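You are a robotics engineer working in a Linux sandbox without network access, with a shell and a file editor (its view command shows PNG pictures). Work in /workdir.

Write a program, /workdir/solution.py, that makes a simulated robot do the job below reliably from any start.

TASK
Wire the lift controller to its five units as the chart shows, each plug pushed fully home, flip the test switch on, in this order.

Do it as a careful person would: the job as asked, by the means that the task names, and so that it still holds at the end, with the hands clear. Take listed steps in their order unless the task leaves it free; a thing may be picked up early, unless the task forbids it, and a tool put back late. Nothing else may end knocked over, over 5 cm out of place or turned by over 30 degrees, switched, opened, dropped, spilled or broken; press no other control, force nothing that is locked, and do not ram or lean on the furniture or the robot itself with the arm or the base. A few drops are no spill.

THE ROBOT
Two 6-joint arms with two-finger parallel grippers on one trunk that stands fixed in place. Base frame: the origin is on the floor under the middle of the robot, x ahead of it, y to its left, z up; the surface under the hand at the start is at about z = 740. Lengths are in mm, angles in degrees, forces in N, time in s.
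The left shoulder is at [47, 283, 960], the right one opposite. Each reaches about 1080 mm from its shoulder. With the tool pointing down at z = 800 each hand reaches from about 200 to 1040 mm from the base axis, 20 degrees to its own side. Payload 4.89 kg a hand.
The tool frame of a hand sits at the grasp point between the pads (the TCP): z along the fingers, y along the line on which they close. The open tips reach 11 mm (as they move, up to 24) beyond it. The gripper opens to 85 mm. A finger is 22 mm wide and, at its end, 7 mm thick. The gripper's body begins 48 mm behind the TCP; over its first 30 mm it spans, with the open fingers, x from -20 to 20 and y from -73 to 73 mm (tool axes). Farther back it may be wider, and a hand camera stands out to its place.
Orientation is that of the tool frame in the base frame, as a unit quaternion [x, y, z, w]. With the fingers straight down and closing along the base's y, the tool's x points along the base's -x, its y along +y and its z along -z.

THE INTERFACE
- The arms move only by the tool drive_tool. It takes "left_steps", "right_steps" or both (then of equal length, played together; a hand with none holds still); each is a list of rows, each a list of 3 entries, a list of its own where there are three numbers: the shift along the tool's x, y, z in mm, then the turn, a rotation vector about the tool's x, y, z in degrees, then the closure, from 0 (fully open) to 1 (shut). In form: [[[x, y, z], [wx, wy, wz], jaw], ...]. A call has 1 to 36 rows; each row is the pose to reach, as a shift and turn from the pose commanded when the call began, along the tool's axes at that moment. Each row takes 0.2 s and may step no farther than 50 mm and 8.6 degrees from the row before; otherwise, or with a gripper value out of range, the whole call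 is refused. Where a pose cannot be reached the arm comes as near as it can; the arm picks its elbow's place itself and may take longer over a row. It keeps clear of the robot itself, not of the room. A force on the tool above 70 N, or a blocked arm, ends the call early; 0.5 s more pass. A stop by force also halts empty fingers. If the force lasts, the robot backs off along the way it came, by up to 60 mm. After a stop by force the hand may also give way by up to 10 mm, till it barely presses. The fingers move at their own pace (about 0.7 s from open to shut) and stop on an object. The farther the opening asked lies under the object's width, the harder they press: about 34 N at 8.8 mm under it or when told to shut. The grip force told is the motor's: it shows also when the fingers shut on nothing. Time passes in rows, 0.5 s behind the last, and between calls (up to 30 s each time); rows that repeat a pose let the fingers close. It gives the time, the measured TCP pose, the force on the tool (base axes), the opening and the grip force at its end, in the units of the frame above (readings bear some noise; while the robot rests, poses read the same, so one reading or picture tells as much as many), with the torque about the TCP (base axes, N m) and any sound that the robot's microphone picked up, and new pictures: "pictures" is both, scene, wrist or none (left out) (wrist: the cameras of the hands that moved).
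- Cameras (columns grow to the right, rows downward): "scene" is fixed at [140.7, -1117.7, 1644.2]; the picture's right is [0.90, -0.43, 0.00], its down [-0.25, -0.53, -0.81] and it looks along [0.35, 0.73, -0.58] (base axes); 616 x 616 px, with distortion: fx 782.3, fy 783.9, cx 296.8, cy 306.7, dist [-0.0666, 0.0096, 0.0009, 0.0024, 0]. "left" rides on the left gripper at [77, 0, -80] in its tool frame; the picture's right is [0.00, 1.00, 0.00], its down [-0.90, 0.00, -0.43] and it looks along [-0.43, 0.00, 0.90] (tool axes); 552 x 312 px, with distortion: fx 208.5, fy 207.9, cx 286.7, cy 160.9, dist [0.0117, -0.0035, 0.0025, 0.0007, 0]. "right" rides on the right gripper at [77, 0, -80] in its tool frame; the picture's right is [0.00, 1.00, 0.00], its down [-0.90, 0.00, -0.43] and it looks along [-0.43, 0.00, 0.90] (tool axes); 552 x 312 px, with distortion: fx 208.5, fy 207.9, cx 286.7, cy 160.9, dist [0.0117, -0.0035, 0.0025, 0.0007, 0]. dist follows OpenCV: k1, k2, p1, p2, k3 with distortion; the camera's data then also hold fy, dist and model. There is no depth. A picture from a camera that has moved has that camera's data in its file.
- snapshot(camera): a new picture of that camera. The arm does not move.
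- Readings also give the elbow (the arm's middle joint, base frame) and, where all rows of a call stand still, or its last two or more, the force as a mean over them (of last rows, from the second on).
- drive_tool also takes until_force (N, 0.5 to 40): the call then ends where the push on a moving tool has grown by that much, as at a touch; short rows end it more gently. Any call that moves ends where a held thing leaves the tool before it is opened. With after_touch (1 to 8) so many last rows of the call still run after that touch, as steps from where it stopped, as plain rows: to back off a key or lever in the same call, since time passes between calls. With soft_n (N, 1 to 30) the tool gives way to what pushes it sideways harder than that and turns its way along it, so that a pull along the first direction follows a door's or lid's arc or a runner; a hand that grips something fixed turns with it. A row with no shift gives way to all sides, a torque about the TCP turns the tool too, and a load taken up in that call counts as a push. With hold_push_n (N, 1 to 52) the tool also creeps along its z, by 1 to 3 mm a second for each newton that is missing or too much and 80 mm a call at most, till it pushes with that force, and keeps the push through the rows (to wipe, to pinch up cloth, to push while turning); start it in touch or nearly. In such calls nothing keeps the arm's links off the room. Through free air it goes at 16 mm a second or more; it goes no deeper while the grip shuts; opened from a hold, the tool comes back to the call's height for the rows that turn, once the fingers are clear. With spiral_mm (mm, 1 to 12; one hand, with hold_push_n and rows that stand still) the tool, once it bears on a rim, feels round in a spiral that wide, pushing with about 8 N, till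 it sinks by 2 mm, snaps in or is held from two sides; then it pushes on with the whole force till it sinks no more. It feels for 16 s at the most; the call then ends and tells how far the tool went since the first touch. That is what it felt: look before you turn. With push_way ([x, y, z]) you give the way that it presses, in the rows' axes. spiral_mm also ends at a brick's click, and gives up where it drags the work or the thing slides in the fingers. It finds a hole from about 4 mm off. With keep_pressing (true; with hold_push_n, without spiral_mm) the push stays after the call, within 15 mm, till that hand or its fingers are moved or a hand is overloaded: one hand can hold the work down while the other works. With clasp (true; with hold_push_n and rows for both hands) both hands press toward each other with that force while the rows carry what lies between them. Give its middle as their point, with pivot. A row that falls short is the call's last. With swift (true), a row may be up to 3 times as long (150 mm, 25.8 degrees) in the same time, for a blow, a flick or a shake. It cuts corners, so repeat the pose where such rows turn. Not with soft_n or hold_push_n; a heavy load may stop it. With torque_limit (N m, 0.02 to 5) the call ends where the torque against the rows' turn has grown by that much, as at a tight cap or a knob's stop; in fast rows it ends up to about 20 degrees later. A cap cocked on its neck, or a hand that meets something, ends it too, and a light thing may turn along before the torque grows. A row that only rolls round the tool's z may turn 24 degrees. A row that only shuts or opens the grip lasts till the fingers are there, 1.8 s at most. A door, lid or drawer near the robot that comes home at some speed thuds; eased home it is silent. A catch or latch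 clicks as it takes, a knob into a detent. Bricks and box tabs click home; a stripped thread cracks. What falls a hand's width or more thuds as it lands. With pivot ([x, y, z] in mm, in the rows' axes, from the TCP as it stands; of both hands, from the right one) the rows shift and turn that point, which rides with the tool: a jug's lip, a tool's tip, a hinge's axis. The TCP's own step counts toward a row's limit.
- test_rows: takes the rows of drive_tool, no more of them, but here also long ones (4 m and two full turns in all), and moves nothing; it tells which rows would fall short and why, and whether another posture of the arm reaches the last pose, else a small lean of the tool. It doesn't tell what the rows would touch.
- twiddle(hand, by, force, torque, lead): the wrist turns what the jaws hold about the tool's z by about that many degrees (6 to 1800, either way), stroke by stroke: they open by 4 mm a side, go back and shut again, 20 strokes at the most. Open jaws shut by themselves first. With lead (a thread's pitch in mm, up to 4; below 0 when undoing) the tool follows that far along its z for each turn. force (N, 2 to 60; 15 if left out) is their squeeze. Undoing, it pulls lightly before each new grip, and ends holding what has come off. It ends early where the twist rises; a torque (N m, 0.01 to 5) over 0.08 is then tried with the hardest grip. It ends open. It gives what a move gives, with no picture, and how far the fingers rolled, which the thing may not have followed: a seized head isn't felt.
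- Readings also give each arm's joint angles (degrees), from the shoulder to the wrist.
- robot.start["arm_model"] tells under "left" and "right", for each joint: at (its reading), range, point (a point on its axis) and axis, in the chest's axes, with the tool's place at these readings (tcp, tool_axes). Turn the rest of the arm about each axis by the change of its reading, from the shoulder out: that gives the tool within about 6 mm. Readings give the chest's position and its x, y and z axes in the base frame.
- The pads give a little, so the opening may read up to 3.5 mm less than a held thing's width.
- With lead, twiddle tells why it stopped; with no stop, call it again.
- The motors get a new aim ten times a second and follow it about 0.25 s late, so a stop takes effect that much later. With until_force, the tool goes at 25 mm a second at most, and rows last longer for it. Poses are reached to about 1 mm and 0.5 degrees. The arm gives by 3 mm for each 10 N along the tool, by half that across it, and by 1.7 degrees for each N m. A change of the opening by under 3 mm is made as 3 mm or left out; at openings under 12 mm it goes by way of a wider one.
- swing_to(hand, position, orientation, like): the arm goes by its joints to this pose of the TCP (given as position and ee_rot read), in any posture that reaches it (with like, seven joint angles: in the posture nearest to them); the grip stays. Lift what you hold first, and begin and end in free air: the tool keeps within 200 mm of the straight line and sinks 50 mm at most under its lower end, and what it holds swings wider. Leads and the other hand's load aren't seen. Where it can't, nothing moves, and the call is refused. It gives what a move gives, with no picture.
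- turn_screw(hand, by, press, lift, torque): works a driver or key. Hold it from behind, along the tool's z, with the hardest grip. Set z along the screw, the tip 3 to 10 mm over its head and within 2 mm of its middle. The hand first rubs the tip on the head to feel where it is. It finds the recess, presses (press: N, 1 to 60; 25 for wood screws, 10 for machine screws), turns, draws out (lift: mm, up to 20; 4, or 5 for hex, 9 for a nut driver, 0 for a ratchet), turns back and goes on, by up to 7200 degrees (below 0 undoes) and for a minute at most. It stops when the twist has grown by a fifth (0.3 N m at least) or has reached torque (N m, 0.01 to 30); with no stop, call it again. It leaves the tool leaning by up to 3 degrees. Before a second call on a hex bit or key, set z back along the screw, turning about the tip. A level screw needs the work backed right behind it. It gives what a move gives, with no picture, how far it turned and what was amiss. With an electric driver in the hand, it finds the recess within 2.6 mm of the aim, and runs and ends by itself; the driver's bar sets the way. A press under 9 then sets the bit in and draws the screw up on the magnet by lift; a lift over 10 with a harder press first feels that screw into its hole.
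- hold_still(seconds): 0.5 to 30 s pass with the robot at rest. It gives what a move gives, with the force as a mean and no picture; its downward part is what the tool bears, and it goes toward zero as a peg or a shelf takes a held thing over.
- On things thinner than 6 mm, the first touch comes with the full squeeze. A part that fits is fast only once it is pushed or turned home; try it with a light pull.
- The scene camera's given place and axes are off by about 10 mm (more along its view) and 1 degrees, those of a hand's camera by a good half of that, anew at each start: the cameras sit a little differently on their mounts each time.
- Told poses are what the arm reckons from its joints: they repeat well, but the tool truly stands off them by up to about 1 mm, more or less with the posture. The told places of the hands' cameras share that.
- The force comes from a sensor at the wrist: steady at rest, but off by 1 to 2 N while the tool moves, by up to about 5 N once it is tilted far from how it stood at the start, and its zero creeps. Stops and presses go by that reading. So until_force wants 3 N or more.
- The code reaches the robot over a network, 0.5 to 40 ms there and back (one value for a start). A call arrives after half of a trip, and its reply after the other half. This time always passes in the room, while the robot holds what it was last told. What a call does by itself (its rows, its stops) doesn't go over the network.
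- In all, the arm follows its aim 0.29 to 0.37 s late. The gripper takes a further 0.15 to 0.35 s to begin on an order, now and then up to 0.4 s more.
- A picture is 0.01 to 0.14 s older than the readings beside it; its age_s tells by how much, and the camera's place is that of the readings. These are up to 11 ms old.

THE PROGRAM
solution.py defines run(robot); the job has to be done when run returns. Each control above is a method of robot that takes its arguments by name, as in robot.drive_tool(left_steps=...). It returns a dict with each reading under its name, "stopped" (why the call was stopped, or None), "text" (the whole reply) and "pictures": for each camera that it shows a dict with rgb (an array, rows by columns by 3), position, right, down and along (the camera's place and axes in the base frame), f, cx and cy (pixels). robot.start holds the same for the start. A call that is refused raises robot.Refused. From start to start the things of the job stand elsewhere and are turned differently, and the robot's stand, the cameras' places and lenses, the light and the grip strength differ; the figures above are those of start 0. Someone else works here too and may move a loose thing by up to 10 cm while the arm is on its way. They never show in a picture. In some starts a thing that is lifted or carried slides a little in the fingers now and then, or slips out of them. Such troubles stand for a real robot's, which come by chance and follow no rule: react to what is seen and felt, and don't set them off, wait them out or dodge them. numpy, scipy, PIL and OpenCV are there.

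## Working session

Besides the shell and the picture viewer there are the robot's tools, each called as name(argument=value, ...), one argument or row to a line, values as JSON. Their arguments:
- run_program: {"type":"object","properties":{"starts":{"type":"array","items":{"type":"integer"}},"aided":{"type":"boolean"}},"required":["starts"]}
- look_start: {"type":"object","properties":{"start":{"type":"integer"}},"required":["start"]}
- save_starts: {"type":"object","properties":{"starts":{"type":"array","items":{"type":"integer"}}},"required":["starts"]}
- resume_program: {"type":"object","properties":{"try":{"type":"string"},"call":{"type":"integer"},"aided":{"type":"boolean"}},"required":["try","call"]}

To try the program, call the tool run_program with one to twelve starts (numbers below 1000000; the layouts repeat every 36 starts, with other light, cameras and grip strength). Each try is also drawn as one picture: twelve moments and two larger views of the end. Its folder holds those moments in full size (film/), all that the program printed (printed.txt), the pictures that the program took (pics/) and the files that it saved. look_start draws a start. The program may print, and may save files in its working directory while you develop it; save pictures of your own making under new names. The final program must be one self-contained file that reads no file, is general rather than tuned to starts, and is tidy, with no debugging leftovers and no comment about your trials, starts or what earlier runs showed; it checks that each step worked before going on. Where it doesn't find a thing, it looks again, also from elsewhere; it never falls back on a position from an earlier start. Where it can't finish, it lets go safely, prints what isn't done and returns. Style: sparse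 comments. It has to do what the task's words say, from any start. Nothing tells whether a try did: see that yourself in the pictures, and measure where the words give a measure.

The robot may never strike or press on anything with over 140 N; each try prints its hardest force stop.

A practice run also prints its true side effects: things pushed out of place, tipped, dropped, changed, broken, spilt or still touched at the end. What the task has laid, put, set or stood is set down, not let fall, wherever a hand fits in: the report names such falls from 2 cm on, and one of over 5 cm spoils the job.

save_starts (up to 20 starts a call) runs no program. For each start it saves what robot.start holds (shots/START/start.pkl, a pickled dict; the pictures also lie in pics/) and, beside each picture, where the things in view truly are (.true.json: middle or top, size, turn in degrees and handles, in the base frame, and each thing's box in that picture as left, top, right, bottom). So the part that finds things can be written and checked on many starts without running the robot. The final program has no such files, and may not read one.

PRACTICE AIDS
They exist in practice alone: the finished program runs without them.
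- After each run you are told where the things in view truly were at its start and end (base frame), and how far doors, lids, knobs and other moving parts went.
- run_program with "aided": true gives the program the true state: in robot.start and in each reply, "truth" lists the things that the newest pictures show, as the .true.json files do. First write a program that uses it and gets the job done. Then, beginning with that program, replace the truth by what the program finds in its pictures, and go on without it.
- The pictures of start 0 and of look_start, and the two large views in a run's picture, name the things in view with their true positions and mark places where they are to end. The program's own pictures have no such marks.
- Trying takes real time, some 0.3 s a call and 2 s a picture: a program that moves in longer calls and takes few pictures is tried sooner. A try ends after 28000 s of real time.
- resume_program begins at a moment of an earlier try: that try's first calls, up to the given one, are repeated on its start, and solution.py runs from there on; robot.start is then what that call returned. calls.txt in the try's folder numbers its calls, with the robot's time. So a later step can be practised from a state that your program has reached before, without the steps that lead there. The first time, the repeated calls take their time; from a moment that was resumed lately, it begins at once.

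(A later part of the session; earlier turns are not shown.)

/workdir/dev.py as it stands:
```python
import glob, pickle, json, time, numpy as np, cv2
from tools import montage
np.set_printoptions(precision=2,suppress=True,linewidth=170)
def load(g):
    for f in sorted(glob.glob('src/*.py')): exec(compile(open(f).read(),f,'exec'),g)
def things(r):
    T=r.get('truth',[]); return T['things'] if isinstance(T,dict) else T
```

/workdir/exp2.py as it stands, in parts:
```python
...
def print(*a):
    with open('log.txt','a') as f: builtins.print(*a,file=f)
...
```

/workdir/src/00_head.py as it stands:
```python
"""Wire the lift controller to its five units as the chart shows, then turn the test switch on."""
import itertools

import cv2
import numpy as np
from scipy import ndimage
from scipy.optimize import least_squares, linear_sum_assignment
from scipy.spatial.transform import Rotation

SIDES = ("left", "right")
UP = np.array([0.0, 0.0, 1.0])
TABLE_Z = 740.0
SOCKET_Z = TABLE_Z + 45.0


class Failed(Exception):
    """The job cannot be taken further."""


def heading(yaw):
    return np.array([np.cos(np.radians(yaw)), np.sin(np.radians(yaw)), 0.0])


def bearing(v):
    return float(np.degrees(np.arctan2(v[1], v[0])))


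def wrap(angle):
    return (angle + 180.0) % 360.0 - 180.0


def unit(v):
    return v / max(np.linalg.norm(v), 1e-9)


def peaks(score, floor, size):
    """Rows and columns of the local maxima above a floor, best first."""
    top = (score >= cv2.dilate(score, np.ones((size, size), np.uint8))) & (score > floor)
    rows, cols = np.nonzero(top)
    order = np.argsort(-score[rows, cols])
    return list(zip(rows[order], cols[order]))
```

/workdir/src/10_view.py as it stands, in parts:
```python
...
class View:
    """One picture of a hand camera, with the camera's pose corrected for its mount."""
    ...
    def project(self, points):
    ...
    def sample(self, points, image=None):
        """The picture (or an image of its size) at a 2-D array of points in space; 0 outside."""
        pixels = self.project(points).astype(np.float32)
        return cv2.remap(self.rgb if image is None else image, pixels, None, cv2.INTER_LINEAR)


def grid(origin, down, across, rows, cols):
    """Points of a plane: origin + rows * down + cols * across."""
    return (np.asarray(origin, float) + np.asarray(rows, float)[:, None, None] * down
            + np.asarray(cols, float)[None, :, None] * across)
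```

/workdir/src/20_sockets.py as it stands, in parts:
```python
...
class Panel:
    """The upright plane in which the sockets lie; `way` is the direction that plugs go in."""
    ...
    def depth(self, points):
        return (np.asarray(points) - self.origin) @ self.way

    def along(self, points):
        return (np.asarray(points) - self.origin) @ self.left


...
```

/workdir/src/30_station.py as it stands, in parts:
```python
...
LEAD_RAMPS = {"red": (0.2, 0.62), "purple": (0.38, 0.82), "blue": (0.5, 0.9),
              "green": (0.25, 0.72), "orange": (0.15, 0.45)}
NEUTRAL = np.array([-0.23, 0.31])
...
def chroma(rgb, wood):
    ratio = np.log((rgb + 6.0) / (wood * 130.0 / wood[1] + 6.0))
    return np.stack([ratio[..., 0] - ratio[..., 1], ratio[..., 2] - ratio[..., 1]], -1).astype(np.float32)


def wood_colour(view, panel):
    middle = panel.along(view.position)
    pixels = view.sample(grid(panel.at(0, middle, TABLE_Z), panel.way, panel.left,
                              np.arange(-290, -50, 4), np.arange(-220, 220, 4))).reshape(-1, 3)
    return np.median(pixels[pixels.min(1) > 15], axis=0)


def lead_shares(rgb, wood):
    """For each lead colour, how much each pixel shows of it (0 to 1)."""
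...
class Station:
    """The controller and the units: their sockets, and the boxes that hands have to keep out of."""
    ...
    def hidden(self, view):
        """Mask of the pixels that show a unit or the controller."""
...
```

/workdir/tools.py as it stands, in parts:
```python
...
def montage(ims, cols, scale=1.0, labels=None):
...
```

View /workdir/tmp/a.png

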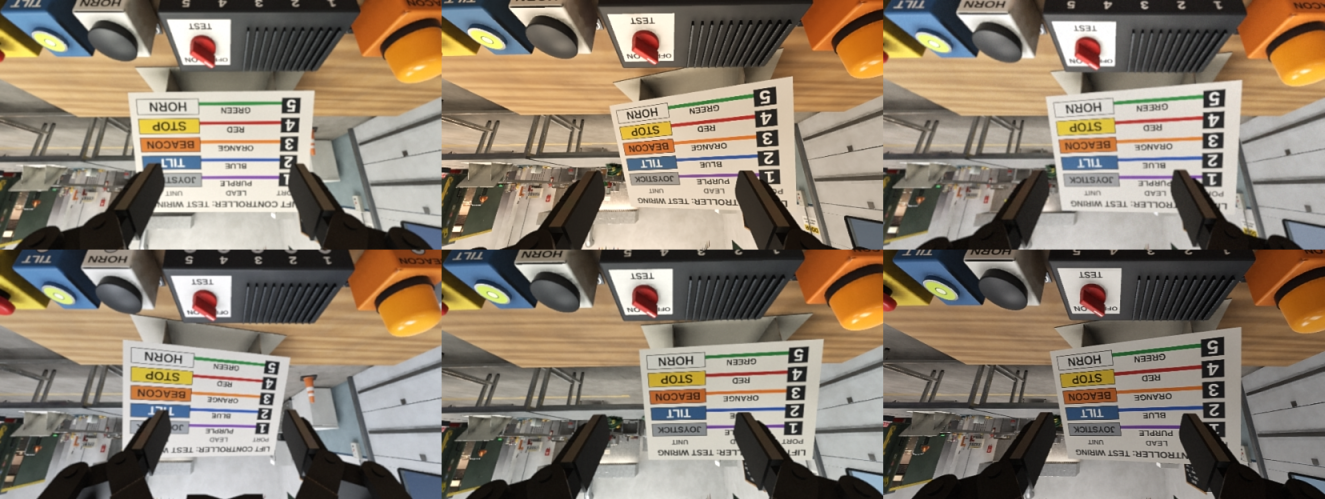

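```bash
cd /workdir; sed -i 's/^from scipy.optimize import least_squares, linear_sum_assignment/from scipy.optimize import least_squares, linear_sum_assignment\nfrom scipy.sparse import coo_matrix\nfrom scipy.sparse.csgraph import dijkstra/' src/00_head.py
cat > src/40_leads.py <<'E'
# ---------------------------------------------------------------- plugs and cords

# A plug along its axis, from the middle of its coloured barrel toward the pin.
PLUG_RADIUS = 7.5
CORD_RADIUS = 2.5
TAIL, BARREL, COLLAR, TIP = -21.0, 11.0, 21.0, 31.0
PIN = TIP - COLLAR
LYING_Z = TABLE_Z + PLUG_RADIUS


class Plug:
    def __init__(self, colour, middle, axis, score=1.0):
        self.colour, self.score = colour, score
        self.middle, self.axis = np.array(middle, float), unit(np.array(axis, float))

    def at(self, along):
        return self.middle + np.multiply.outer(along, self.axis)


def draw_plug(view, middle, axis, corner, size):
    """How much of each pixel of a window the coloured part of a plug covers."""
    fine = 4
    side = unit(np.cross(UP, axis))
    turns = np.linspace(0, 2 * np.pi, 24, endpoint=False)[:, None]
    circle = np.cos(turns) * side + np.sin(turns) * np.cross(axis, side)
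    parts = [(TAIL - 12, CORD_RADIUS, TAIL, CORD_RADIUS, 1), (TAIL, 3.3, -BARREL, 5.0, 1),
             (-BARREL, PLUG_RADIUS, BARREL, PLUG_RADIUS, 1)]
    ahead = (view.position - middle) @ axis
    if ahead > BARREL:
        parts.append((BARREL, PLUG_RADIUS - 0.3, COLLAR, PLUG_RADIUS - 0.3, 0))
    rims = np.array([[middle + s * axis + r * circle for s, r in (p[:2], p[2:4])] for p in parts])
    pixels = ((view.project(rims) - corner + 0.5) * fine - 0.5) * 16
    canvas = np.zeros((size[1] * fine, size[0] * fine), np.uint8)
    for part, outline in zip(parts, pixels):
        hull = cv2.convexHull(np.round(outline.reshape(-1, 2)).astype(np.int32))
        cv2.fillConvexPoly(canvas, hull, 255 * part[4], cv2.LINE_8, 4)
    return cv2.GaussianBlur(cv2.resize(canvas, tuple(size), interpolation=cv2.INTER_AREA) / 255.0, (0, 0), 0.7)


def fit_plug(sights, colour, pose_of, spread, starts=None):
    """Fit pose_of(x) -> (middle, axis) to pictures; x is 0 give or take `spread`. Gives x and the overlap."""
    spread = np.array(spread, float)
    middle, axis = pose_of(0 * spread)
    windows = []
    for sight in sights:
        view = sight.view
        pad = 21 * view.focal[0] / np.linalg.norm(middle - view.position)
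        ends = view.project([middle + TAIL * axis, middle + COLLAR * axis])
        low = np.maximum(np.floor(ends.min(0) - pad), 0).astype(int)
        high = np.minimum(np.ceil(ends.max(0) + pad), view.rgb.shape[1::-1]).astype(int)
        if (high - low).min() < 8:
            continue
        window = np.s_[low[1]:high[1], low[0]:high[0]]
        foreign = np.max([s[window] for c, s in sight.shares.items() if c != colour], axis=0)
        weight = (1 - cv2.dilate(foreign, np.ones((3, 3), np.uint8))) * ~sight.hidden[window]
        windows.append((view, low, high - low, sight.shares[colour][window], weight))
    if not windows:
        return 0 * spread, 0.0

    def near(x):
        masks = []
        for view, low, size, _, weight in windows:
            middle, axis = pose_of(x)
            reach = 12.5 * view.focal[0] / np.linalg.norm(middle - view.position)
            a, b = view.project([middle + (TAIL + 5) * axis, middle + BARREL * axis]) - low
            pixels = np.stack(np.meshgrid(np.arange(size[0]), np.arange(size[1])), -1) - a
            t = np.clip(pixels @ (b - a) / max((b - a) @ (b - a), 1e-6), 0, 1)
            masks.append(weight * (np.linalg.norm(pixels - t[..., None] * (b - a), axis=-1) < reach))
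        return masks

    def errors(x, masks, blur):
        out = [x / spread * 0.5]
        for (view, low, size, seen, _), mask in zip(windows, masks):
            miss = (draw_plug(view, *pose_of(x), low, size) - seen) * mask
            out.append((cv2.GaussianBlur(miss, (0, 0), blur) if blur else miss).ravel())
        return np.concatenate(out)

    def overlap(x):
        both = either = 0.0
        for (view, low, size, seen, _), mask in zip(windows, near(x)):
            drawn = draw_plug(view, *pose_of(x), low, size)
            both += (np.minimum(drawn, seen) * mask).sum()
            either += (np.maximum(drawn, seen) * mask).sum()
        return both / max(either, 20.0)

    x = max(np.array(starts, float), key=overlap) if starts is not None else 0 * spread
    probes = np.diag(np.minimum(spread / 8, 1.0))
    for blur in (2.0, 2.0, 1.0, 1.0, 0, 0, 0):
        masks = near(x)
        slope = np.array([(errors(x + h, masks, blur) - errors(x - h, masks, blur)) / (2 * h.sum()) for h in probes]).T
        x = x - np.clip(np.linalg.lstsq(slope, errors(x, masks, blur), rcond=None)[0], -spread, spread)
    return x, overlap(x)


class Sight:
    """A view with its pixels sorted into lead colours, bare table, and hidden."""

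    def __init__(self, view, wood, station):
        self.view = view
        rgb = cv2.GaussianBlur(view.rgb, (0, 0), 0.55)
        self.hidden = station.hidden(view)
        self.shares = {c: s * ~self.hidden for c, s in lead_shares(rgb, wood).items()}
        tint = chroma(rgb, wood)
        woody = (np.linalg.norm(tint, axis=2) < 0.2) & (rgb[..., 0] > 0.35 * wood[0])
        self.bare = (woody & ~self.hidden).astype(np.float32)
        self.metal = np.clip(1.6 - np.linalg.norm(tint - NEUTRAL, axis=2) / 0.19, 0, 1).astype(np.float32)

    def lying_plugs(self, colour, points):
        """Plugs of a colour on the table, within a grid of points 2 mm apart."""
        own = self.view.sample(points, self.shares[colour])
        disc = cv2.getStructuringElement(cv2.MORPH_ELLIPSE, (7, 7)).astype(np.float32)
        blobs = peaks(cv2.filter2D(own, -1, disc / disc.sum()), 0.48, 9)[:8]
        if not blobs:
            return []
        foreign = np.max([s for c, s in self.shares.items() if c != colour], axis=0)
        layers = np.dstack([self.shares[colour], foreign, self.metal])
        zones = [[(s, t) for s in along for t in across] for along, across in (
            ((-8, -4, 0, 4, 8), (-5, 0, 5)), ((-14, -18, -23, -28, -33), (0,)), ((17, 20, 24), (-4, 0, 4)),
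            ((-20, -25, -30), (-8, 8)), ((-6, 0, 6), (-12, 12)))]
        cuts = np.cumsum([len(z) for z in zones])[:-1]
        spots = np.concatenate(zones).astype(float)
        axes = np.array([heading(a) for a in range(0, 360, 8)])
        shape = spots[None, :, :1] * axes[:, None] + spots[None, :, 1:] * np.cross(UP, axes)[:, None]
        shifts = np.array([(a, b, 0.0) for a in range(-6, 7, 2) for b in range(-6, 7, 2)])
        found = []
        for r, c in blobs:
            seen = self.view.sample((points[r, c] + shifts[:, None, None] + shape).reshape(-1, len(spots), 3), layers)
            barrel, tail, collar, neck, flank = np.split(seen, cuts, axis=1)
            filled = [np.minimum(z[..., 0] + 0.6 * z[..., 1], 1).mean(1) for z in (barrel, tail)]
            score = (filled[0] + 0.4 * filled[1] + 0.3 * collar[:, :6, 2].mean(1) - 0.5 * collar[..., 0].mean(1)
                     - 0.4 * neck[..., 0].mean(1) - 0.4 * flank[..., 0].mean(1))
            k = int(np.argmax(score))
            if score[k] > 0.85:
                found.append(Plug(colour, points[r, c] + shifts[k // len(axes)], axes[k % len(axes)], score[k]))
        return found

    def refine(self, plug, others=()):
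        """A lying plug's pose, fitted to this picture and any others."""
        def pose_of(x):
            return plug.middle + [x[0], x[1], 0], heading(bearing(plug.axis) + x[2])
        x, overlap = fit_plug([self, *others], plug.colour, pose_of, (5, 5, 15))
        return Plug(plug.colour, *pose_of(x), score=overlap)


class Layout:
    """The table from above, put together from one or more sights."""
    STEP = 2.0

    def __init__(self, sights, panel, depths, alongs):
        self.sights, self.panel = sights, panel
        self.depths, self.alongs = np.arange(*depths, self.STEP), np.arange(*alongs, self.STEP)
        self.points = grid(panel.at(0, 0, TABLE_Z + 4), panel.way, panel.left, self.depths, self.alongs)
        self.shares = {c: np.max([s.view.sample(self.points, s.shares[c]) for s in sights], axis=0)
                       for c in LEAD_COLOURS}
        self.bare = np.max([s.view.sample(self.points, s.bare) for s in sights], axis=0) > 0.5
        self.masks = {c: self.without_specks(s > 0.35) for c, s in self.shares.items()}
        self.distances = {}

    @staticmethod
    def without_specks(mask):
        labels, _ = ndimage.label(mask, np.ones((3, 3)))
        return mask & (np.bincount(labels.ravel())[labels] >= 8)

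    def cells(self, points):
        return np.stack([(self.panel.depth(points) - self.depths[0]) / self.STEP,
                         (self.panel.along(points) - self.alongs[0]) / self.STEP])

    def value(self, image, points):
        return ndimage.map_coordinates(image.astype(np.float32, copy=False), self.cells(np.asarray(points)),
                                       order=1, mode="nearest")

    def room(self, colour, points):
        """Distance of points from the leads of other colours."""
        if colour not in self.distances:
            foreign = np.any([m for c, m in self.masks.items() if c != colour], axis=0)
            self.distances[colour] = (cv2.distanceTransform((~foreign).astype(np.uint8), cv2.DIST_L2, 5)
                                      * self.STEP).clip(0, 200)
        return self.value(self.distances[colour], points)

    def plugs(self, colour):
        """The lying plugs of a colour, best first."""
        found = []
        for sight in self.sights:
            for plug in sight.lying_plugs(colour, self.points + (LYING_Z - TABLE_Z - 4) * UP):
                slant = unit(sight.view.position - plug.middle)[2]
                found.append((plug.score + 0.5 * slant, plug, sight))
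        kept = []
        for _, plug, sight in sorted(found, key=lambda f: -f[0]):
            if all(np.linalg.norm(plug.middle - k.middle) > 14 for k in kept):
                plug = sight.refine(plug)
                if plug.score > 0.55 and all(np.linalg.norm(plug.middle - k.middle) > 12 for k in kept):
                    kept.append(plug)
        return kept

    def trace(self, colour, start, goal=None):
        """The cord's course from a point on it to `goal`, else to its farthest visible end: points 5 mm apart."""
        own = self.shares[colour] * self.masks[colour]
        near = cv2.dilate(self.masks[colour].astype(np.uint8), np.ones((9, 9), np.uint8)) > 0
        covered = np.any([m for c, m in self.masks.items() if c != colour], axis=0)
        cost = np.where(covered, 4.0, np.where(self.bare, 25.0, 9.0))
        cost = np.minimum(cost, 1 / np.maximum(cv2.GaussianBlur(own, (0, 0), 0.8), 1e-3))
        usable = near | ~self.bare | covered
        ends = [start] if goal is None else [start, goal]
        ends = [tuple(np.clip(np.round(self.cells(e)).astype(int), 0, np.array(own.shape) - 1)) for e in ends]
        for r, c in ends:
            usable[max(r - 15, 0):r + 16, max(c - 15, 0):c + 16] = True
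        usable &= ndimage.distance_transform_edt(~near) < 45
        for end in ends:
            usable[end] = True
        rows, cols = np.nonzero(usable)
        index = np.full((own.shape[0] + 2, own.shape[1] + 2), -1)
        index[rows + 1, cols + 1] = np.arange(len(rows))
        links = []
        for dr, dc in ((0, 1), (1, 0), (1, 1), (1, -1)):
            other = index[rows + 1 + dr, cols + 1 + dc]
            a, b = np.nonzero(other >= 0)[0], other[other >= 0]
            links.append((a, b, np.hypot(dr, dc) * (cost[rows[a], cols[a]] + cost[rows[b], cols[b]]) / 2))
        a, b, weight = (np.concatenate(v) for v in zip(*links))
        nodes = [index[r + 1, c + 1] for r, c in ends]
        graph = coo_matrix((weight, (a, b)), shape=(len(rows), len(rows))).tocsr()
        far, before = dijkstra(graph, directed=False, indices=nodes[0], return_predecessors=True)
        node = nodes[-1]
        if goal is None or not np.isfinite(far[node]):
            node = int(np.argmax(np.where((own[rows, cols] > 0.5) & (far < 900), far, -1)))
        path = [node]
        while before[path[-1]] >= 0:
            path.append(before[path[-1]])
        path = self.points[rows[path[::-1]], cols[path[::-1]]]
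        return evenly(ndimage.gaussian_filter1d(path, 2.0, axis=0, mode="nearest"), 5.0)


def evenly(path, step):
    run = np.concatenate([[0], np.cumsum(np.linalg.norm(np.diff(path, axis=0), axis=1))])
    marks = np.arange(0, run[-1] + 1e-6, step)
    return np.stack([np.interp(marks, run, path[:, k]) for k in range(3)], 1)


E
cat >> dev.py <<'E'
BGR={'red':(0,0,255),'blue':(255,0,0),'green':(0,200,0),'orange':(0,140,255),'purple':(200,0,160)}
def true_plugs(r):
    out=[]
    for t in things(r):
        if 'plug' in t['name']:
            c=np.array(t['centre']); col=t['name'].split()[0]; h=None
            for u in things(r):
                if u['name']==col+' lead':
                    C=np.array(u['corners']); e=C[np.argmin(np.linalg.norm(C-c,axis=1))]
                    if 21<np.linalg.norm(e-c)<27: h=(c-e)/np.linalg.norm(c-e)
            out.append((col,c,h,t.get('tilt')))
    return out
def draw_layout(lay,plugs=(),paths=(),z=2):
    im=np.where(lay.bare[...,None],np.array([200,220,230]),np.array([90,90,90])).astype(float)
    for c,s in lay.shares.items(): im=im*(1-s[...,None])+s[...,None]*np.array(BGR[c])
    im=cv2.resize(im.astype(np.uint8),None,fx=z,fy=z,interpolation=cv2.INTER_LINEAR)
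    px=lambda p:tuple(((lay.cells(np.array(p))[::-1]+.5)*z).astype(int).tolist())
    for p in paths:
        for q in p[::2]: cv2.circle(im,px(q),1,(0,0,0),-1)
    for p in plugs: cv2.arrowedLine(im,px(p.at(-11)),px(p.at(45)),(0,0,0),1,cv2.LINE_AA,tipLength=.15)
    return np.ascontiguousarray(im[::-1,::-1])
E
cat > t5.py <<'E'
from dev import *
load(globals())
ims=[];E=[]
for d in sorted(glob.glob('runs/007*')):
    L=pickle.load(open(d+'/log.pkl','rb')); S,M=pickle.load(open(d+'/cal.pkl','rb'))
    def V(k,s): return View(s,L[k]['pictures'][s],M[s])
    P=Panel(S); wood={s:wood_colour(V(7,s),P) for s in SIDES}
    st=Station(S,[V(k,s) for k in range(1,6) for s in SIDES],wood)
    t=time.time()
    lay=Layout([Sight(V(7,s),wood[s],st) for s in SIDES],P,(-380,150),(st.middle-620,st.middle+620)); t1=time.time()
    PL={c:lay.plugs(c) for c in LEAD_COLOURS}; t2=time.time()
    paths=[lay.trace(c,p[0].at(TAIL),p[1].at(TAIL) if len(p)>1 else None) for c,p in PL.items() if p]; t3=time.time()
    print(d,np.diff([t,t1,t2,t3]),[len(p)*5 for p in paths],[(c[0],round(float(q.score),2)) for c,p in PL.items() for q in p])
    for col,c,h,_ in true_plugs(L[0]):
        m=[q for q in PL[col] if np.linalg.norm(q.middle-c)<15]
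        if not m: print('  missed',col,c); continue
        if h is not None: e=m[0].middle-c; E.append([e@h,e@np.cross(UP,h),wrap(bearing(m[0].axis)-bearing(h))])
    ims.append(draw_layout(lay,sum(PL.values(),[]),paths,1.5))
E=np.array(E); print(E.mean(0),E.std(0),abs(E-E.mean(0)).max(0))
cv2.imwrite('tmp/a.png',montage(ims,2,.9))
E
python3 t5.py
```

```text
runs/007_start0 [0.2  0.77 0.05] [540, 540, 540, 535, 535] [('r', 0.85), ('r', 0.86), ('p', 0.89), ('p', 0.87), ('p', 0.55), ('b', 0.86), ('b', 0.86), ('g', 0.89), ('g', 0.8), ('g', 0.57), ('g', 0.68), ('o', 0.79), ('o', 0.8), ('o', 0.73)]
runs/007_start11 [0.23 0.58 0.05] [535, 400, 540, 540, 535] [('r', 0.9), ('r', 0.89), ('p', 0.93), ('p', 0.58), ('p', 0.6), ('b', 0.86), ('b', 0.84), ('g', 0.86), ('g', 0.82), ('o', 0.82), ('o', 0.83), ('o', 0.59), ('o', 0.6)]
  missed purple [975. -42. 747.]
runs/007_start24 [0.18 0.54 0.04] [535, 540, 540, 540, 385] [('r', 0.91), ('r', 0.88), ('p', 0.86), ('p', 0.87), ('b', 0.83), ('b', 0.78), ('g', 0.76), ('g', 0.83), ('o', 0.82), ('o', 0.77), ('o', 0.81), ('o', 0.88), ('o', 0.7)]
  missed orange [748. 316. 747.]
runs/007_start29 [0.19 0.46 0.04] [540, 540, 535, 540, 535] [('r', 0.85), ('r', 0.82), ('p', 0.85), ('p', 0.87), ('p', 0.57), ('p', 0.61), ('b', 0.89), ('b', 0.64), ('g', 0.89), ('g', 0.86), ('o', 0.91), ('o', 0.82), ('o', 0.62), ('o', 0.69)]
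runs/007_start31 [0.17 0.53 0.03] [535, 540, 540, 540, 535] [('r', 0.89), ('r', 0.84), ('r', 0.61), ('r', 0.56), ('r', 0.56), ('p', 0.89), ('p', 0.86), ('b', 0.8), ('b', 0.85), ('g', 0.83), ('g', 0.84), ('o', 0.87), ('o', 0.85), ('o', 0.72)]
runs/007_start51 [0.16 0.6  0.03] [535, 535, 575, 575, 535] [('r', 0.88), ('r', 0.87), ('r', 0.79), ('p', 0.89), ('p', 0.88), ('p', 0.55), ('p', 0.62), ('b', 0.87), ('g', 0.91), ('o', 0.83), ('o', 0.87), ('o', 0.63), ('o', 0.61), ('o', 0.65), ('o', 0.59)]
  missed blue [572. 259. 748.]
  missed green [ 647. -378.  747.]
[-6.23  0.12  0.23] [1.05 1.08 1.67] [2.44 3.36 5.64]
```

View /workdir/tmp/a.png

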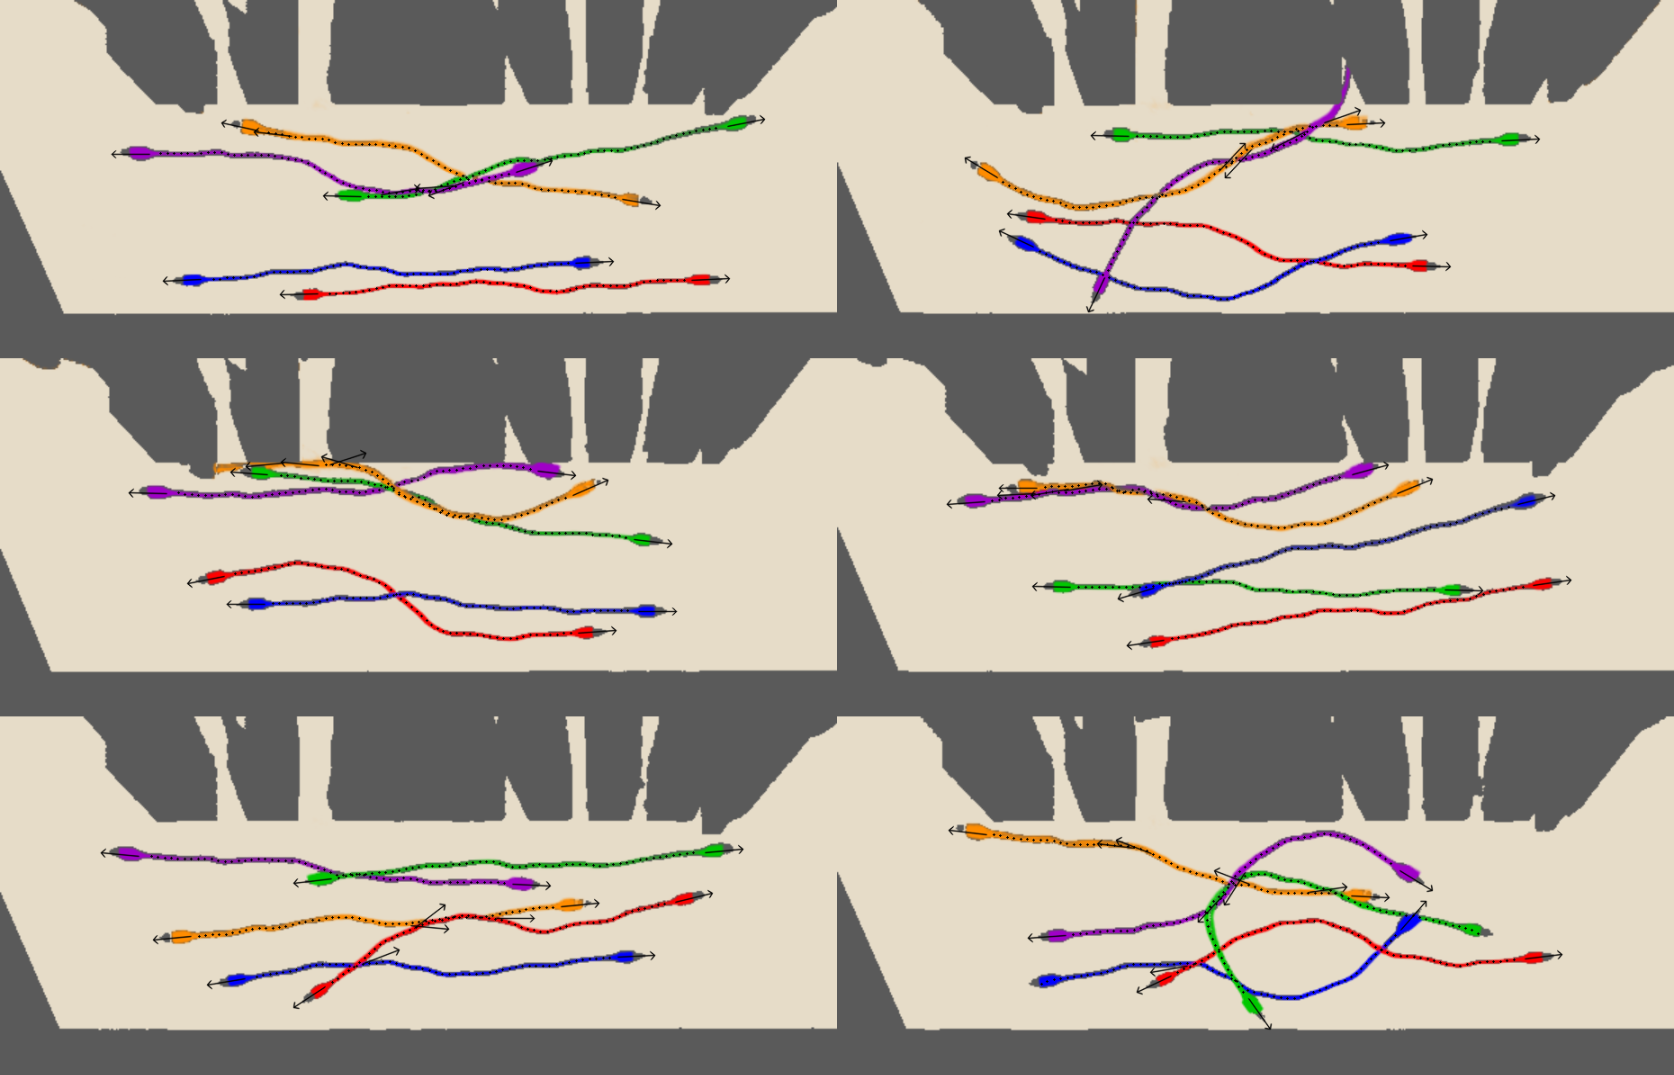

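```bash
cd /workdir; python3 - <<'E'
s=open('src/00_head.py').read()
s=s.replace('''    top = (score >= cv2.dilate(score, np.ones((size, size), np.uint8))) & (score > floor)
    rows, cols = np.nonzero(top)
    order = np.argsort(-score[rows, cols])
    return list(zip(rows[order], cols[order]))
''','''    top = (score >= cv2.dilate(score, np.ones((size, size), np.uint8))) & (score > floor)
    cells = np.argwhere(top)
    kept = []
    for cell in cells[np.argsort(-score[top])][:400]:
        if not kept or np.abs(np.array(kept) - cell).max(1).min() > size // 2:
            kept.append(cell)
    return kept
''')
open('src/00_head.py','w').write(s)
s=open('src/30_station.py').read()
s=s.replace('"orange": (0.15, 0.45)','"orange": (0.16, 0.5)')
open('src/30_station.py','w').write(s)
E
cat > t6.py <<'E'
from dev import *
load(globals())
from scipy.optimize import minimize
C=[]
for d in sorted(glob.glob('runs/007*')):
    L=pickle.load(open(d+'/log.pkl','rb')); S,M=pickle.load(open(d+'/cal.pkl','rb'))
    def V(k,s): return View(s,L[k]['pictures'][s],M[s])
    P=Panel(S); wood={s:wood_colour(V(7,s),P) for s in SIDES}
    st=Station(S,[V(k,s) for k in range(1,6) for s in SIDES],wood)
    for k in (1,2,3,4,5,9):
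        for s in SIDES:
            sg=Sight(V(k,s),wood[s],st)
            for col,c,h,tl in true_plugs(L[0]):
                px=sg.view.project(c)
                if h is None or c[2]!=747 or not(30<px[0]<520 and 25<px[1]<185) or np.linalg.norm(c-sg.view.position)>230: continue
                h[2]=0; c[2]=747.5
                p=sg.refine(Plug(col,c-6*h,h))
                if p.score>.8: C.append((sg,col,c,unit(h),p))
print(len(C))
E=np.array([[(p.middle-c)@h,(p.middle-c)@np.cross(UP,h),wrap(bearing(p.axis)-bearing(h)),unit(sg.view.position-c)@h,p.score] for sg,col,c,h,p in C]); print(E.mean(0),E.std(0))
for lo,hi in ((-1,-.4),(-.4,.4),(.4,1)):
    m=(E[:,3]>lo)&(E[:,3]<hi); print(lo,m.sum(),E[m].mean(0),E[m].std(0))
# axial colour/metal profile along the top of plugs seen square-on
ss=np.arange(-34,31,1.); pr=[]
for sg,col,c,h,p in C:
    v=unit(sg.view.position-c)
    if abs(v@h)<.35:
        n=unit(v-(v@h)*h); sd=np.cross(n,h); base=c+((p.middle-c)@np.cross(UP,h))*np.cross(UP,h)
        w=sg.view.sample(grid(base,h,sd,ss,np.arange(-11,11.1,.5)),sg.shares[col]).sum(1)*.5
        top=sg.view.sample(grid(base+7.5*n,h,sd,ss,[-1,0,1]),sg.shares[col]).mean(1)
        pr.append([w,top])
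pr=np.median(pr,0); print(len(pr)); print(' '.join(f'{s:.0f}:{a:.1f}/{b:.2f}' for s,a,b in zip(ss,*pr)))
E
python3 t6.py
```

```text
46
[-5.67 -0.12 -0.08 -0.07  0.9 ] [0.92 0.96 1.37 0.49 0.03]
-1 13 [-5.98  0.28 -0.19 -0.61  0.9 ] [0.89 0.72 1.54 0.08 0.03]
-0.4 21 [-5.9  -0.25 -0.02 -0.11  0.9 ] [0.82 1.07 1.33 0.26 0.03]
0.4 12 [-4.95 -0.31 -0.06  0.6   0.9 ] [0.68 0.86 1.24 0.11 0.03]
2
-34:4.3/0.97 -33:4.3/0.98 -32:4.3/0.97 -31:4.3/0.97 -30:4.3/0.98 -29:4.4/0.98 -28:4.6/0.99 -27:4.9/1.00 -26:5.4/1.00 -25:6.1/1.00 -24:6.5/1.00 -23:7.0/1.00 -22:7.3/1.00 -21:7.6/1.00 -20:7.9/1.00 -19:8.2/1.00 -18:8.6/1.00 -17:9.8/1.00 -16:12.4/1.00 -15:14.1/1.00 -14:14.5/1.00 -13:14.7/1.00 -12:14.8/1.00 -11:14.9/1.00 -10:14.9/1.00 -9:14.9/1.00 -8:14.9/1.00 -7:14.9/1.00 -6:14.9/1.00 -5:14.9/1.00 -4:15.0/1.00 -3:14.9/1.00 -2:14.9/1.00 -1:15.0/1.00 0:14.8/1.00 1:14.9/1.00 2:14.9/1.00 3:14.4/1.00 4:13.9/0.97 5:12.2/0.18 6:6.2/0.00 7:0.4/0.00 8:0.0/0.00 9:0.0/0.00 10:0.0/0.00 11:0.0/0.00 12:0.0/0.00 13:0.0/0.00 14:0.0/0.00 15:0.0/0.00 16:0.0/0.00 17:0.0/0.00 18:0.0/0.00 19:0.0/0.00 20:0.0/0.00 21:0.0/0.00 22:0.0/0.00 23:0.0/0.00 24:0.0/0.00 25:0.0/0.00 26:0.0/0.00 27:0.0/0.00 28:0.0/0.00 29:0.0/0.00 30:0.0/0.00
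```

```bash
cd /workdir; python3 - <<'E'
s=open('src/40_leads.py').read()
s=s.replace("TAIL, BARREL, COLLAR, TIP = -21.0, 11.0, 21.0, 31.0","TAIL, BARREL, COLLAR, TIP = -20.5, 10.7, 21.7, 31.7")
s=s.replace("CORD_RADIUS = 2.5","CORD_RADIUS = 2.4").replace("(TAIL, 3.3, -BARREL, 5.0, 1)","(TAIL, 2.9, -BARREL, 4.6, 1)")
s=s.replace('''            score = (filled[0] + 0.4 * filled[1] + 0.3 * collar[:, :6, 2].mean(1) - 0.5 * collar[..., 0].mean(1)
                     - 0.4 * neck[..., 0].mean(1) - 0.4 * flank[..., 0].mean(1))
            k = int(np.argmax(score))
            if score[k] > 0.85:''','''            score = (filled[0] + 0.4 * filled[1] + 0.4 * collar[:, :6, 2].mean(1) - 0.8 * collar[..., 0].max(2 - 1)
                     - 0.4 * neck[..., 0].mean(1) - 0.4 * flank[..., 0].mean(1))
            k = int(np.argmax(score))
            if score[k] > 0.85 and barrel[k, :, 0].mean() > 0.5:''').replace(".max(2 - 1)",".reshape(-1, 3, 3).max(2).mean(1)")
s=s.replace("((17, 20, 24), (-4, 0, 4))","((17, 20, 25), (-4, 0, 4))")
s=s.replace('''                plug = sight.refine(plug)
                if plug.score > 0.55 and all(np.linalg.norm(plug.middle - k.middle) > 12 for k in kept):
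                    kept.append(plug)
        return kept''','''                likeness, plug = plug.score, sight.refine(plug)
                plug.score *= likeness
                if plug.score > 0.5 and all(np.linalg.norm(plug.middle - k.middle) > 12 for k in kept):
                    kept.append(plug)
        return sorted(kept, key=lambda p: -p.score)''')
open('src/40_leads.py','w').write(s)
E
python3 t5.py
```

```text
runs/007_start0 [0.19 0.68 0.05] [540, 540, 540, 540, 535] [('r', 1.5), ('r', 1.48), ('p', 1.56), ('p', 1.54), ('b', 1.58), ('b', 1.51), ('g', 1.58), ('g', 1.4), ('o', 1.27), ('o', 1.08), ('o', 0.6)]
runs/007_start11 [0.2  0.48 0.04] [540, 400, 540, 540, 540] [('r', 1.58), ('r', 1.58), ('p', 1.63), ('p', 0.54), ('b', 1.58), ('b', 1.47), ('g', 1.5), ('g', 1.42), ('o', 1.41), ('o', 1.33)]
  missed purple [975. -42. 747.]
runs/007_start24 [0.18 0.48 0.05] [540, 540, 540, 540, 550] [('r', 1.64), ('r', 1.52), ('p', 1.55), ('p', 1.48), ('b', 1.4), ('b', 1.3), ('g', 1.42), ('g', 1.3), ('o', 1.16)]
  missed orange [748. 316. 747.]
runs/007_start29 [0.18 0.38 0.04] [540, 540, 540, 540, 535] [('r', 1.47), ('r', 1.4), ('p', 1.54), ('p', 1.45), ('b', 1.58), ('b', 0.97), ('g', 1.58), ('g', 1.52), ('o', 1.46), ('o', 1.12)]
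runs/007_start31 [0.19 0.45 0.04] [540, 540, 540, 540, 535] [('r', 1.58), ('r', 1.46), ('p', 1.55), ('p', 1.16), ('b', 1.45), ('b', 1.39), ('g', 1.49), ('g', 1.44), ('o', 1.47), ('o', 1.38)]
runs/007_start51 [0.19 0.6  0.04] [535, 540, 540, 540, 535] [('r', 1.58), ('r', 1.5), ('p', 1.61), ('p', 1.56), ('p', 0.64), ('b', 1.58), ('b', 1.56), ('g', 1.64), ('g', 1.55), ('o', 1.41), ('o', 1.33), ('o', 0.55), ('o', 0.54)]
[-6.13  0.11  0.08] [1.04 1.1  1.69] [2.3  3.39 6.51]
```

```bash
cd /workdir; df -h . | tail -1; sed -i 's/if plug.score > 0.5 and all/if plug.score > 0.55 and all/' src/40_leads.py
cat > src/50_rig.py <<'E'
# ---------------------------------------------------------------- arms

FULL_GAP = 85.2
FINGERS_DOWN = Rotation.from_quat([0, 1, 0, 0])


class Pose:
    """A hand's pose. Level, its camera lies behind `yaw`; pitch leans the fingers ahead, roll leans them left."""

    def __init__(self, position, yaw=0.0, pitch=0.0, roll=0.0):
        self.position = np.array(position, float)
        self.yaw, self.pitch, self.roll = float(yaw), float(pitch), float(roll)
        self.axes = (Rotation.from_euler("ZXY", [yaw, roll, -pitch], degrees=True) * FINGERS_DOWN).as_matrix()

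    @classmethod
    def placing(cls, local, point, yaw, pitch=0.0, roll=0.0):
        """The pose that puts a point of the tool frame on a point in space."""
        pose = cls(np.zeros(3), yaw, pitch, roll)
        pose.position = np.asarray(point, float) - pose.axes @ local
        return pose

    def angles(self):
        return np.array([self.yaw, self.pitch, self.roll])

    def shifted(self, by):
        return Pose(self.position + by, *self.angles())

    def toward(self, other, share):
        return Pose(self.position + share * (other.position - self.position),
                    *(self.angles() + share * (other.angles() - self.angles())))

    def world(self, local):
        return self.position + np.asarray(local) @ self.axes.T

    def local(self, point):
        return (np.asarray(point) - self.position) @ self.axes


def steps_through(poses, stride=48.0, turn=7.5):
    """Evenly spaced poses from the first (left out) through the others."""
    out = []
    for a, b in zip(poses, poses[1:]):
        count = max(np.linalg.norm(b.position - a.position) / stride, np.linalg.norm(b.angles() - a.angles()) / turn)
        count = max(int(np.ceil(count)), 1)
        out += [a.toward(b, k / count) for k in range(1, count + 1)]
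    return out


class Reach:
    """Inverse kinematics from the robot's own arm model, to tell which poses an arm can take."""

    def __init__(self, start, side):
        model = start["arm_model"][side]
        used = [k for k, axis in enumerate(model["axis"]) if np.linalg.norm(axis) > 0.5]
        chest = np.array(start["chest axes"], float)
        self.joint_axes = np.array([unit(np.array(model["axis"][k], float)) for k in used]) @ chest
        self.joint_points = np.array(model["point"], float)[used] @ chest + start["chest position"]
        self.limits = np.array(model["range"], float)[used] - np.array(model["at"], float)[used, None]
        self.tcp = np.array(start[side + "_position"], float)
        self.tool = Rotation.from_quat(start[side + "_ee_rot"]).as_matrix()
        self.yaw = bearing(-self.tool[:, 0])

    def forward(self, joints):
        turn, shift, axes, points = np.eye(3), np.zeros(3), [], []
        for axis, point, angle in zip(self.joint_axes, self.joint_points, joints):
            axes.append(turn @ axis)
            points.append(turn @ point + shift)
            step = cv2.Rodrigues(axis * angle)[0]
            turn, shift = turn @ step, shift + turn @ (point - step @ point)
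        return turn @ self.tcp + shift, turn @ self.tool, np.array(axes), np.array(points)

    def margin(self, pose):
        """Degrees to the nearest joint limit at a pose; below 0 out of reach."""
        joints = np.zeros(len(self.joint_axes))
        joints[-1] = np.radians(pose.yaw - self.yaw) * self.joint_axes[-1, 2]
        for _ in range(25):
            tcp, tool, axes, points = self.forward(joints)
            miss = np.concatenate([(pose.position - tcp) / 400, cv2.Rodrigues(pose.axes @ tool.T)[0].ravel()])
            if np.abs(miss).max() < 1e-3:
                joints = np.degrees(joints)
                return float(min((joints - self.limits[:, 0]).min(), (self.limits[:, 1] - joints).min()))
            slope = np.hstack([np.cross(axes, tcp - points) / 400, axes]).T
            step = np.linalg.solve(slope.T @ slope + 1e-3 * np.eye(len(joints)), slope.T @ miss)
            joints += step / max(1.0, np.abs(step).max() / 0.4)
        return -1.0


class Rig:
    """Both arms: moves to poses in the base frame, readings and pictures."""

    def __init__(self, robot):
        self.robot = robot
        self.reading = robot.start
        self.reach = {s: Reach(robot.start, s) for s in SIDES}
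        self.mounts = {s: np.zeros(6) for s in SIDES}
        self.asked_gap = {s: float(robot.start[s + "_finger_gap"]) for s in SIDES}
        self.sounds = []

    def pose(self, side):
        turn = Rotation.from_quat(self.reading[side + "_ee_rot"]) * FINGERS_DOWN.inv()
        yaw, roll, pitch = turn.as_euler("ZXY", degrees=True)
        joints = self.reading[side + "_joint angles"]
        wound = (joints[-1] - joints[0]) * np.sign(self.reach[side].joint_axes[-1, 2])
        return Pose(self.reading[side + "_position"], wound + wrap(yaw - wound), -pitch, roll)

    def gap(self, side):
        return float(self.reading[side + "_finger_gap"])

    def force(self, side):
        return np.array(self.reading[side + "_wrist_force"], float)

    def view(self, side):
        return View(side, self.robot.snapshot(camera=side)["pictures"][side], self.mounts[side])

    def drive(self, rows, **options):
        """One call; rows are (shift, turn) for each hand. True unless it was stopped."""
        steps = {s + "_steps": [[[float(v) for v in shift], [float(v) for v in turn],
                                 float(np.clip(1 - self.asked_gap[s] / FULL_GAP, 0, 1))] for shift, turn in r]
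                 for s, r in rows.items()}
        self.reading = self.robot.drive_tool(**steps, **options)
        self.sounds += [line for line in self.reading["text"].splitlines() if line.startswith("heard")]
        return not self.reading["stopped"]

    def heard(self, sound):
        return any(sound in line for line in self.sounds)

    def move(self, paths, stride=48.0, settle=0, **options):
        """Take each hand through its list of poses. True unless the move was stopped."""
        plans = {s: steps_through([self.pose(s)] + list(p), stride) for s, p in paths.items()}
        total = max(len(p) for p in plans.values()) + settle
        plans = {s: p + p[-1:] * (total - len(p)) for s, p in plans.items()}
        done = 0
        while done < total:
            rows, count = {}, min(36, total - done)
            for side, plan in plans.items():
                here = self.pose(side)
                rows[side] = [(here.local(p.position), Rotation.from_matrix(here.axes.T @ p.axes).as_rotvec(degrees=True))
                              for p in plan[done:done + count]]
                turns = np.array([np.zeros(3)] + [turn for _, turn in rows[side]])
                jumps = np.nonzero(np.linalg.norm(np.diff(turns, axis=0), axis=1)[1:] > 8.5)[0]
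                count = min(count, jumps[0] + 1) if len(jumps) else count
            if not self.drive({s: r[:count] for s, r in rows.items()}, **options):
                return False
            done += count
        return True

    def nudge(self, side, shift, rows=1, hold=0, **options):
        """Shift a hand from its commanded pose, which under load is not the measured one."""
        local = np.asarray(shift, float) @ self.pose(side).axes
        return self.drive({side: [(local * min(k, rows) / rows, np.zeros(3)) for k in range(1, rows + hold + 1)]},
                          **options)

    def grip(self, side, gap):
        self.asked_gap[side] = gap
        self.nudge(side, np.zeros(3))
        if gap == 0 and self.reading[side + "_grasp_force"] < 15:
            self.nudge(side, np.zeros(3), hold=2)
        return self.gap(side)


E
cat > devhook.py <<'E'
import builtins, pickle, time
def dbg(*a):
    with open('log.txt','a') as f: builtins.print(f'[{DEV.n} {DEV.clock:.0f}s]',*[np.round(x,2) if isinstance(x,(np.ndarray,float,np.floating)) else x for x in a],file=f)
def keep(tag,**kw):
    with open('rec.pkl','ab') as f: pickle.dump(dict(kind='note',tag=tag,n=DEV.n,**kw),f)
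class DEV:
    n=0; clock=0.0; truth=None
    def __init__(s,robot):
        s.robot=robot; s.start=robot.start; s.Refused=robot.Refused; s.rec('start',{},robot.start); np.set_printoptions(precision=2,suppress=True,linewidth=200)
    def rec(s,name,kw,r):
        d=dict(r)
        if r.get('pictures'):
            d['pictures']={c:dict(p,rgb=cv2.imencode('.png',np.asarray(p['rgb']))[1]) for c,p in r['pictures'].items()}
            DEV.truth=r.get('truth')
        DEV.clock=r.get('clock',DEV.clock)
        with open('rec.pkl','ab') as f: pickle.dump(dict(kind='call',name=name,n=DEV.n,args=kw,reply=d),f)
        extra=[l[:150] for l in r['text'].split('\n') if not l.startswith(('left_','right_','chest','clock','right joints','left joints','taken'))]
        if extra and not all('changed by as much' in l for l in extra): dbg('   >>',extra)
    def __getattr__(s,name):
        def f(**kw):
            r=getattr(s.robot,name)(**kw)
            if name not in ('snapshot','test_rows'): DEV.n+=1
            s.rec(name,kw,r); return r
        return f
E
cat >> dev.py <<'E'
def records(d):
    out=[]
    with open(d+'/rec.pkl','rb') as f:
        while True:
            try: r=pickle.load(f)
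            except EOFError: return out
            if r['kind']=='call':
                for p in (r['reply'].get('pictures') or {}).values(): p['rgb']=cv2.imdecode(p['rgb'],1)
            out.append(r)
def dbg(*a): pass
def keep(*a,**k): pass
E
cat > exp4.py <<'E'
def run(robot):
    robot=DEV(robot); rig=Rig(robot)
    rig.asked_gap['right']=28
    rig.move({'right':[Pose([620,-100,900],0)],'left':[Pose([620,150,940],-90,64.5)]},settle=1)
    dbg(rig.pose('right').position, rig.pose('left').position, rig.pose('left').angles(), rig.reading['left_joint angles'], rig.reach['left'].margin(rig.pose('left')))
    rig.view('left')
    rig.move({'right':[Pose([620,-100,900],90)]},settle=1); rig.view('left')
    dbg(rig.pose('right').angles(),rig.reading['right_joint angles'], rig.reach['right'].margin(rig.pose('right')))
    rig.move({'right':[Pose([600,-560,800],0)],'left':[Pose([620,250,1000],0,0)]},settle=1)
    for gap in (28,15,6):
        rig.move({'right':[Pose([600,-560,772],0)]}); rig.grip('right',gap)
        rig.move({'right':[Pose([600,-560,758],0)]},stride=2.5,until_force=4); dbg('gap',rig.gap('right'),rig.pose('right').position,rig.force('right'),rig.reading['text'][-60:])
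    rig.asked_gap['right']=32
    rig.move({'right':[Pose([600,-560,950],0),Pose([815,-125,950],45),Pose([815,-125,880],45)]},settle=1); rig.view('right')
    rig.move({'right':[Pose([815,-125,855],45)]},stride=5,until_force=5); dbg(rig.pose('right').position)
    dbg('grip',rig.grip('right',0),rig.force('right'),rig.reading['right_torque'])
    for k in range(10):
        rig.drive({'right':[(np.zeros(3),[0,0,5]),(np.zeros(3),[0,0,10])]},torque_limit=1.5)
        dbg(rig.pose('right').angles(),rig.force('right'),rig.reading['right_torque'],rig.gap('right'))
    rig.grip('right',32)
    rig.move({'right':[Pose([815,-125,900],-45),Pose([880,-125,900],0)]},settle=1); rig.view('right')
    rig.asked_gap['right']=85
    rig.move({'right':[Pose([800,-125,1000],0),Pose([740,-90,1010],0,62)]},settle=1); rig.view('right')
E
cat src/[0-5]*.py devhook.py exp4.py > solution.py
```

```text
/dev/vda        252G  1.7G   80G   2% /
```

run_program(
  starts=[0],
  aided=true,
)

```text
start 0: the program ran to its end; ended at 46 s after 33 calls; force stops 0; side effects: none; picture: runs/008_start0/film.png
truly, at the start (base frame, mm): red lead middle [490.0, -179.0, 743.0]; red plug middle [479.0, 114.0, 747.0], turned 9.0 degrees; red plug middle [500.0, -473.0, 747.0], turned 5.0 degrees; blue lead middle [514.0, -6.0, 743.0]; blue plug middle [501.0, 287.0, 747.0], turned 11.0 degrees; blue plug middle [525.0, -300.0, 747.0], turned 4.0 degrees; green lead middle [674.0, -237.0, 744.0]; green plug middle [624.0, 50.0, 747.0], turned -1.0 degrees; green plug middle [730.0, -525.0, 747.0], turned -171.0 degrees; orange lead middle [672.0, -84.0, 743.0]; orange plug middle [617.0, -372.0, 747.0], turned -4.0 degrees; orange plug middle [726.0, 203.0, 747.0], turned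 -9.0 degrees; purple lead middle [661.0, 75.0, 744.0]; purple plug middle [664.0, -211.0, 748.0], turned -162.0 degrees; purple plug middle [688.0, 364.0, 747.0], turned 0.0 degrees; test switch middle [815.0, -125.0, 833.0], turned to 0.0 degrees (shut 0.0, open 90.0)
truly, at the end (base frame, mm): red lead middle [490.0, -179.0, 743.0]; red plug middle [479.0, 114.0, 747.0], turned 9.0 degrees; red plug middle [500.0, -473.0, 747.0], turned 5.0 degrees; blue lead middle [514.0, -6.0, 743.0]; blue plug middle [501.0, 287.0, 747.0], turned 11.0 degrees; blue plug middle [525.0, -300.0, 747.0], turned 4.0 degrees; green lead middle [674.0, -237.0, 744.0]; green plug middle [624.0, 50.0, 747.0], turned -1.0 degrees; green plug middle [730.0, -525.0, 747.0], turned -171.0 degrees; orange lead middle [672.0, -84.0, 743.0]; orange plug middle [617.0, -372.0, 747.0], turned -4.0 degrees; purple lead middle [661.0, 75.0, 744.0]; purple plug middle [664.0, -211.0, 748.0], turned -162.0 degrees; test switch middle [815.0, -126.0, 833.0], turned to 90.0 degrees (shut 0.0, open 90.0); wiring chart middle [1045.0, -104.0, 908.0], turned -89.0 degrees
truly, parts that move: test switch turns from 0 (shut) to 90 (open) degrees: 0 at the start, 0 to 90 on the way, 90 at the end
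```

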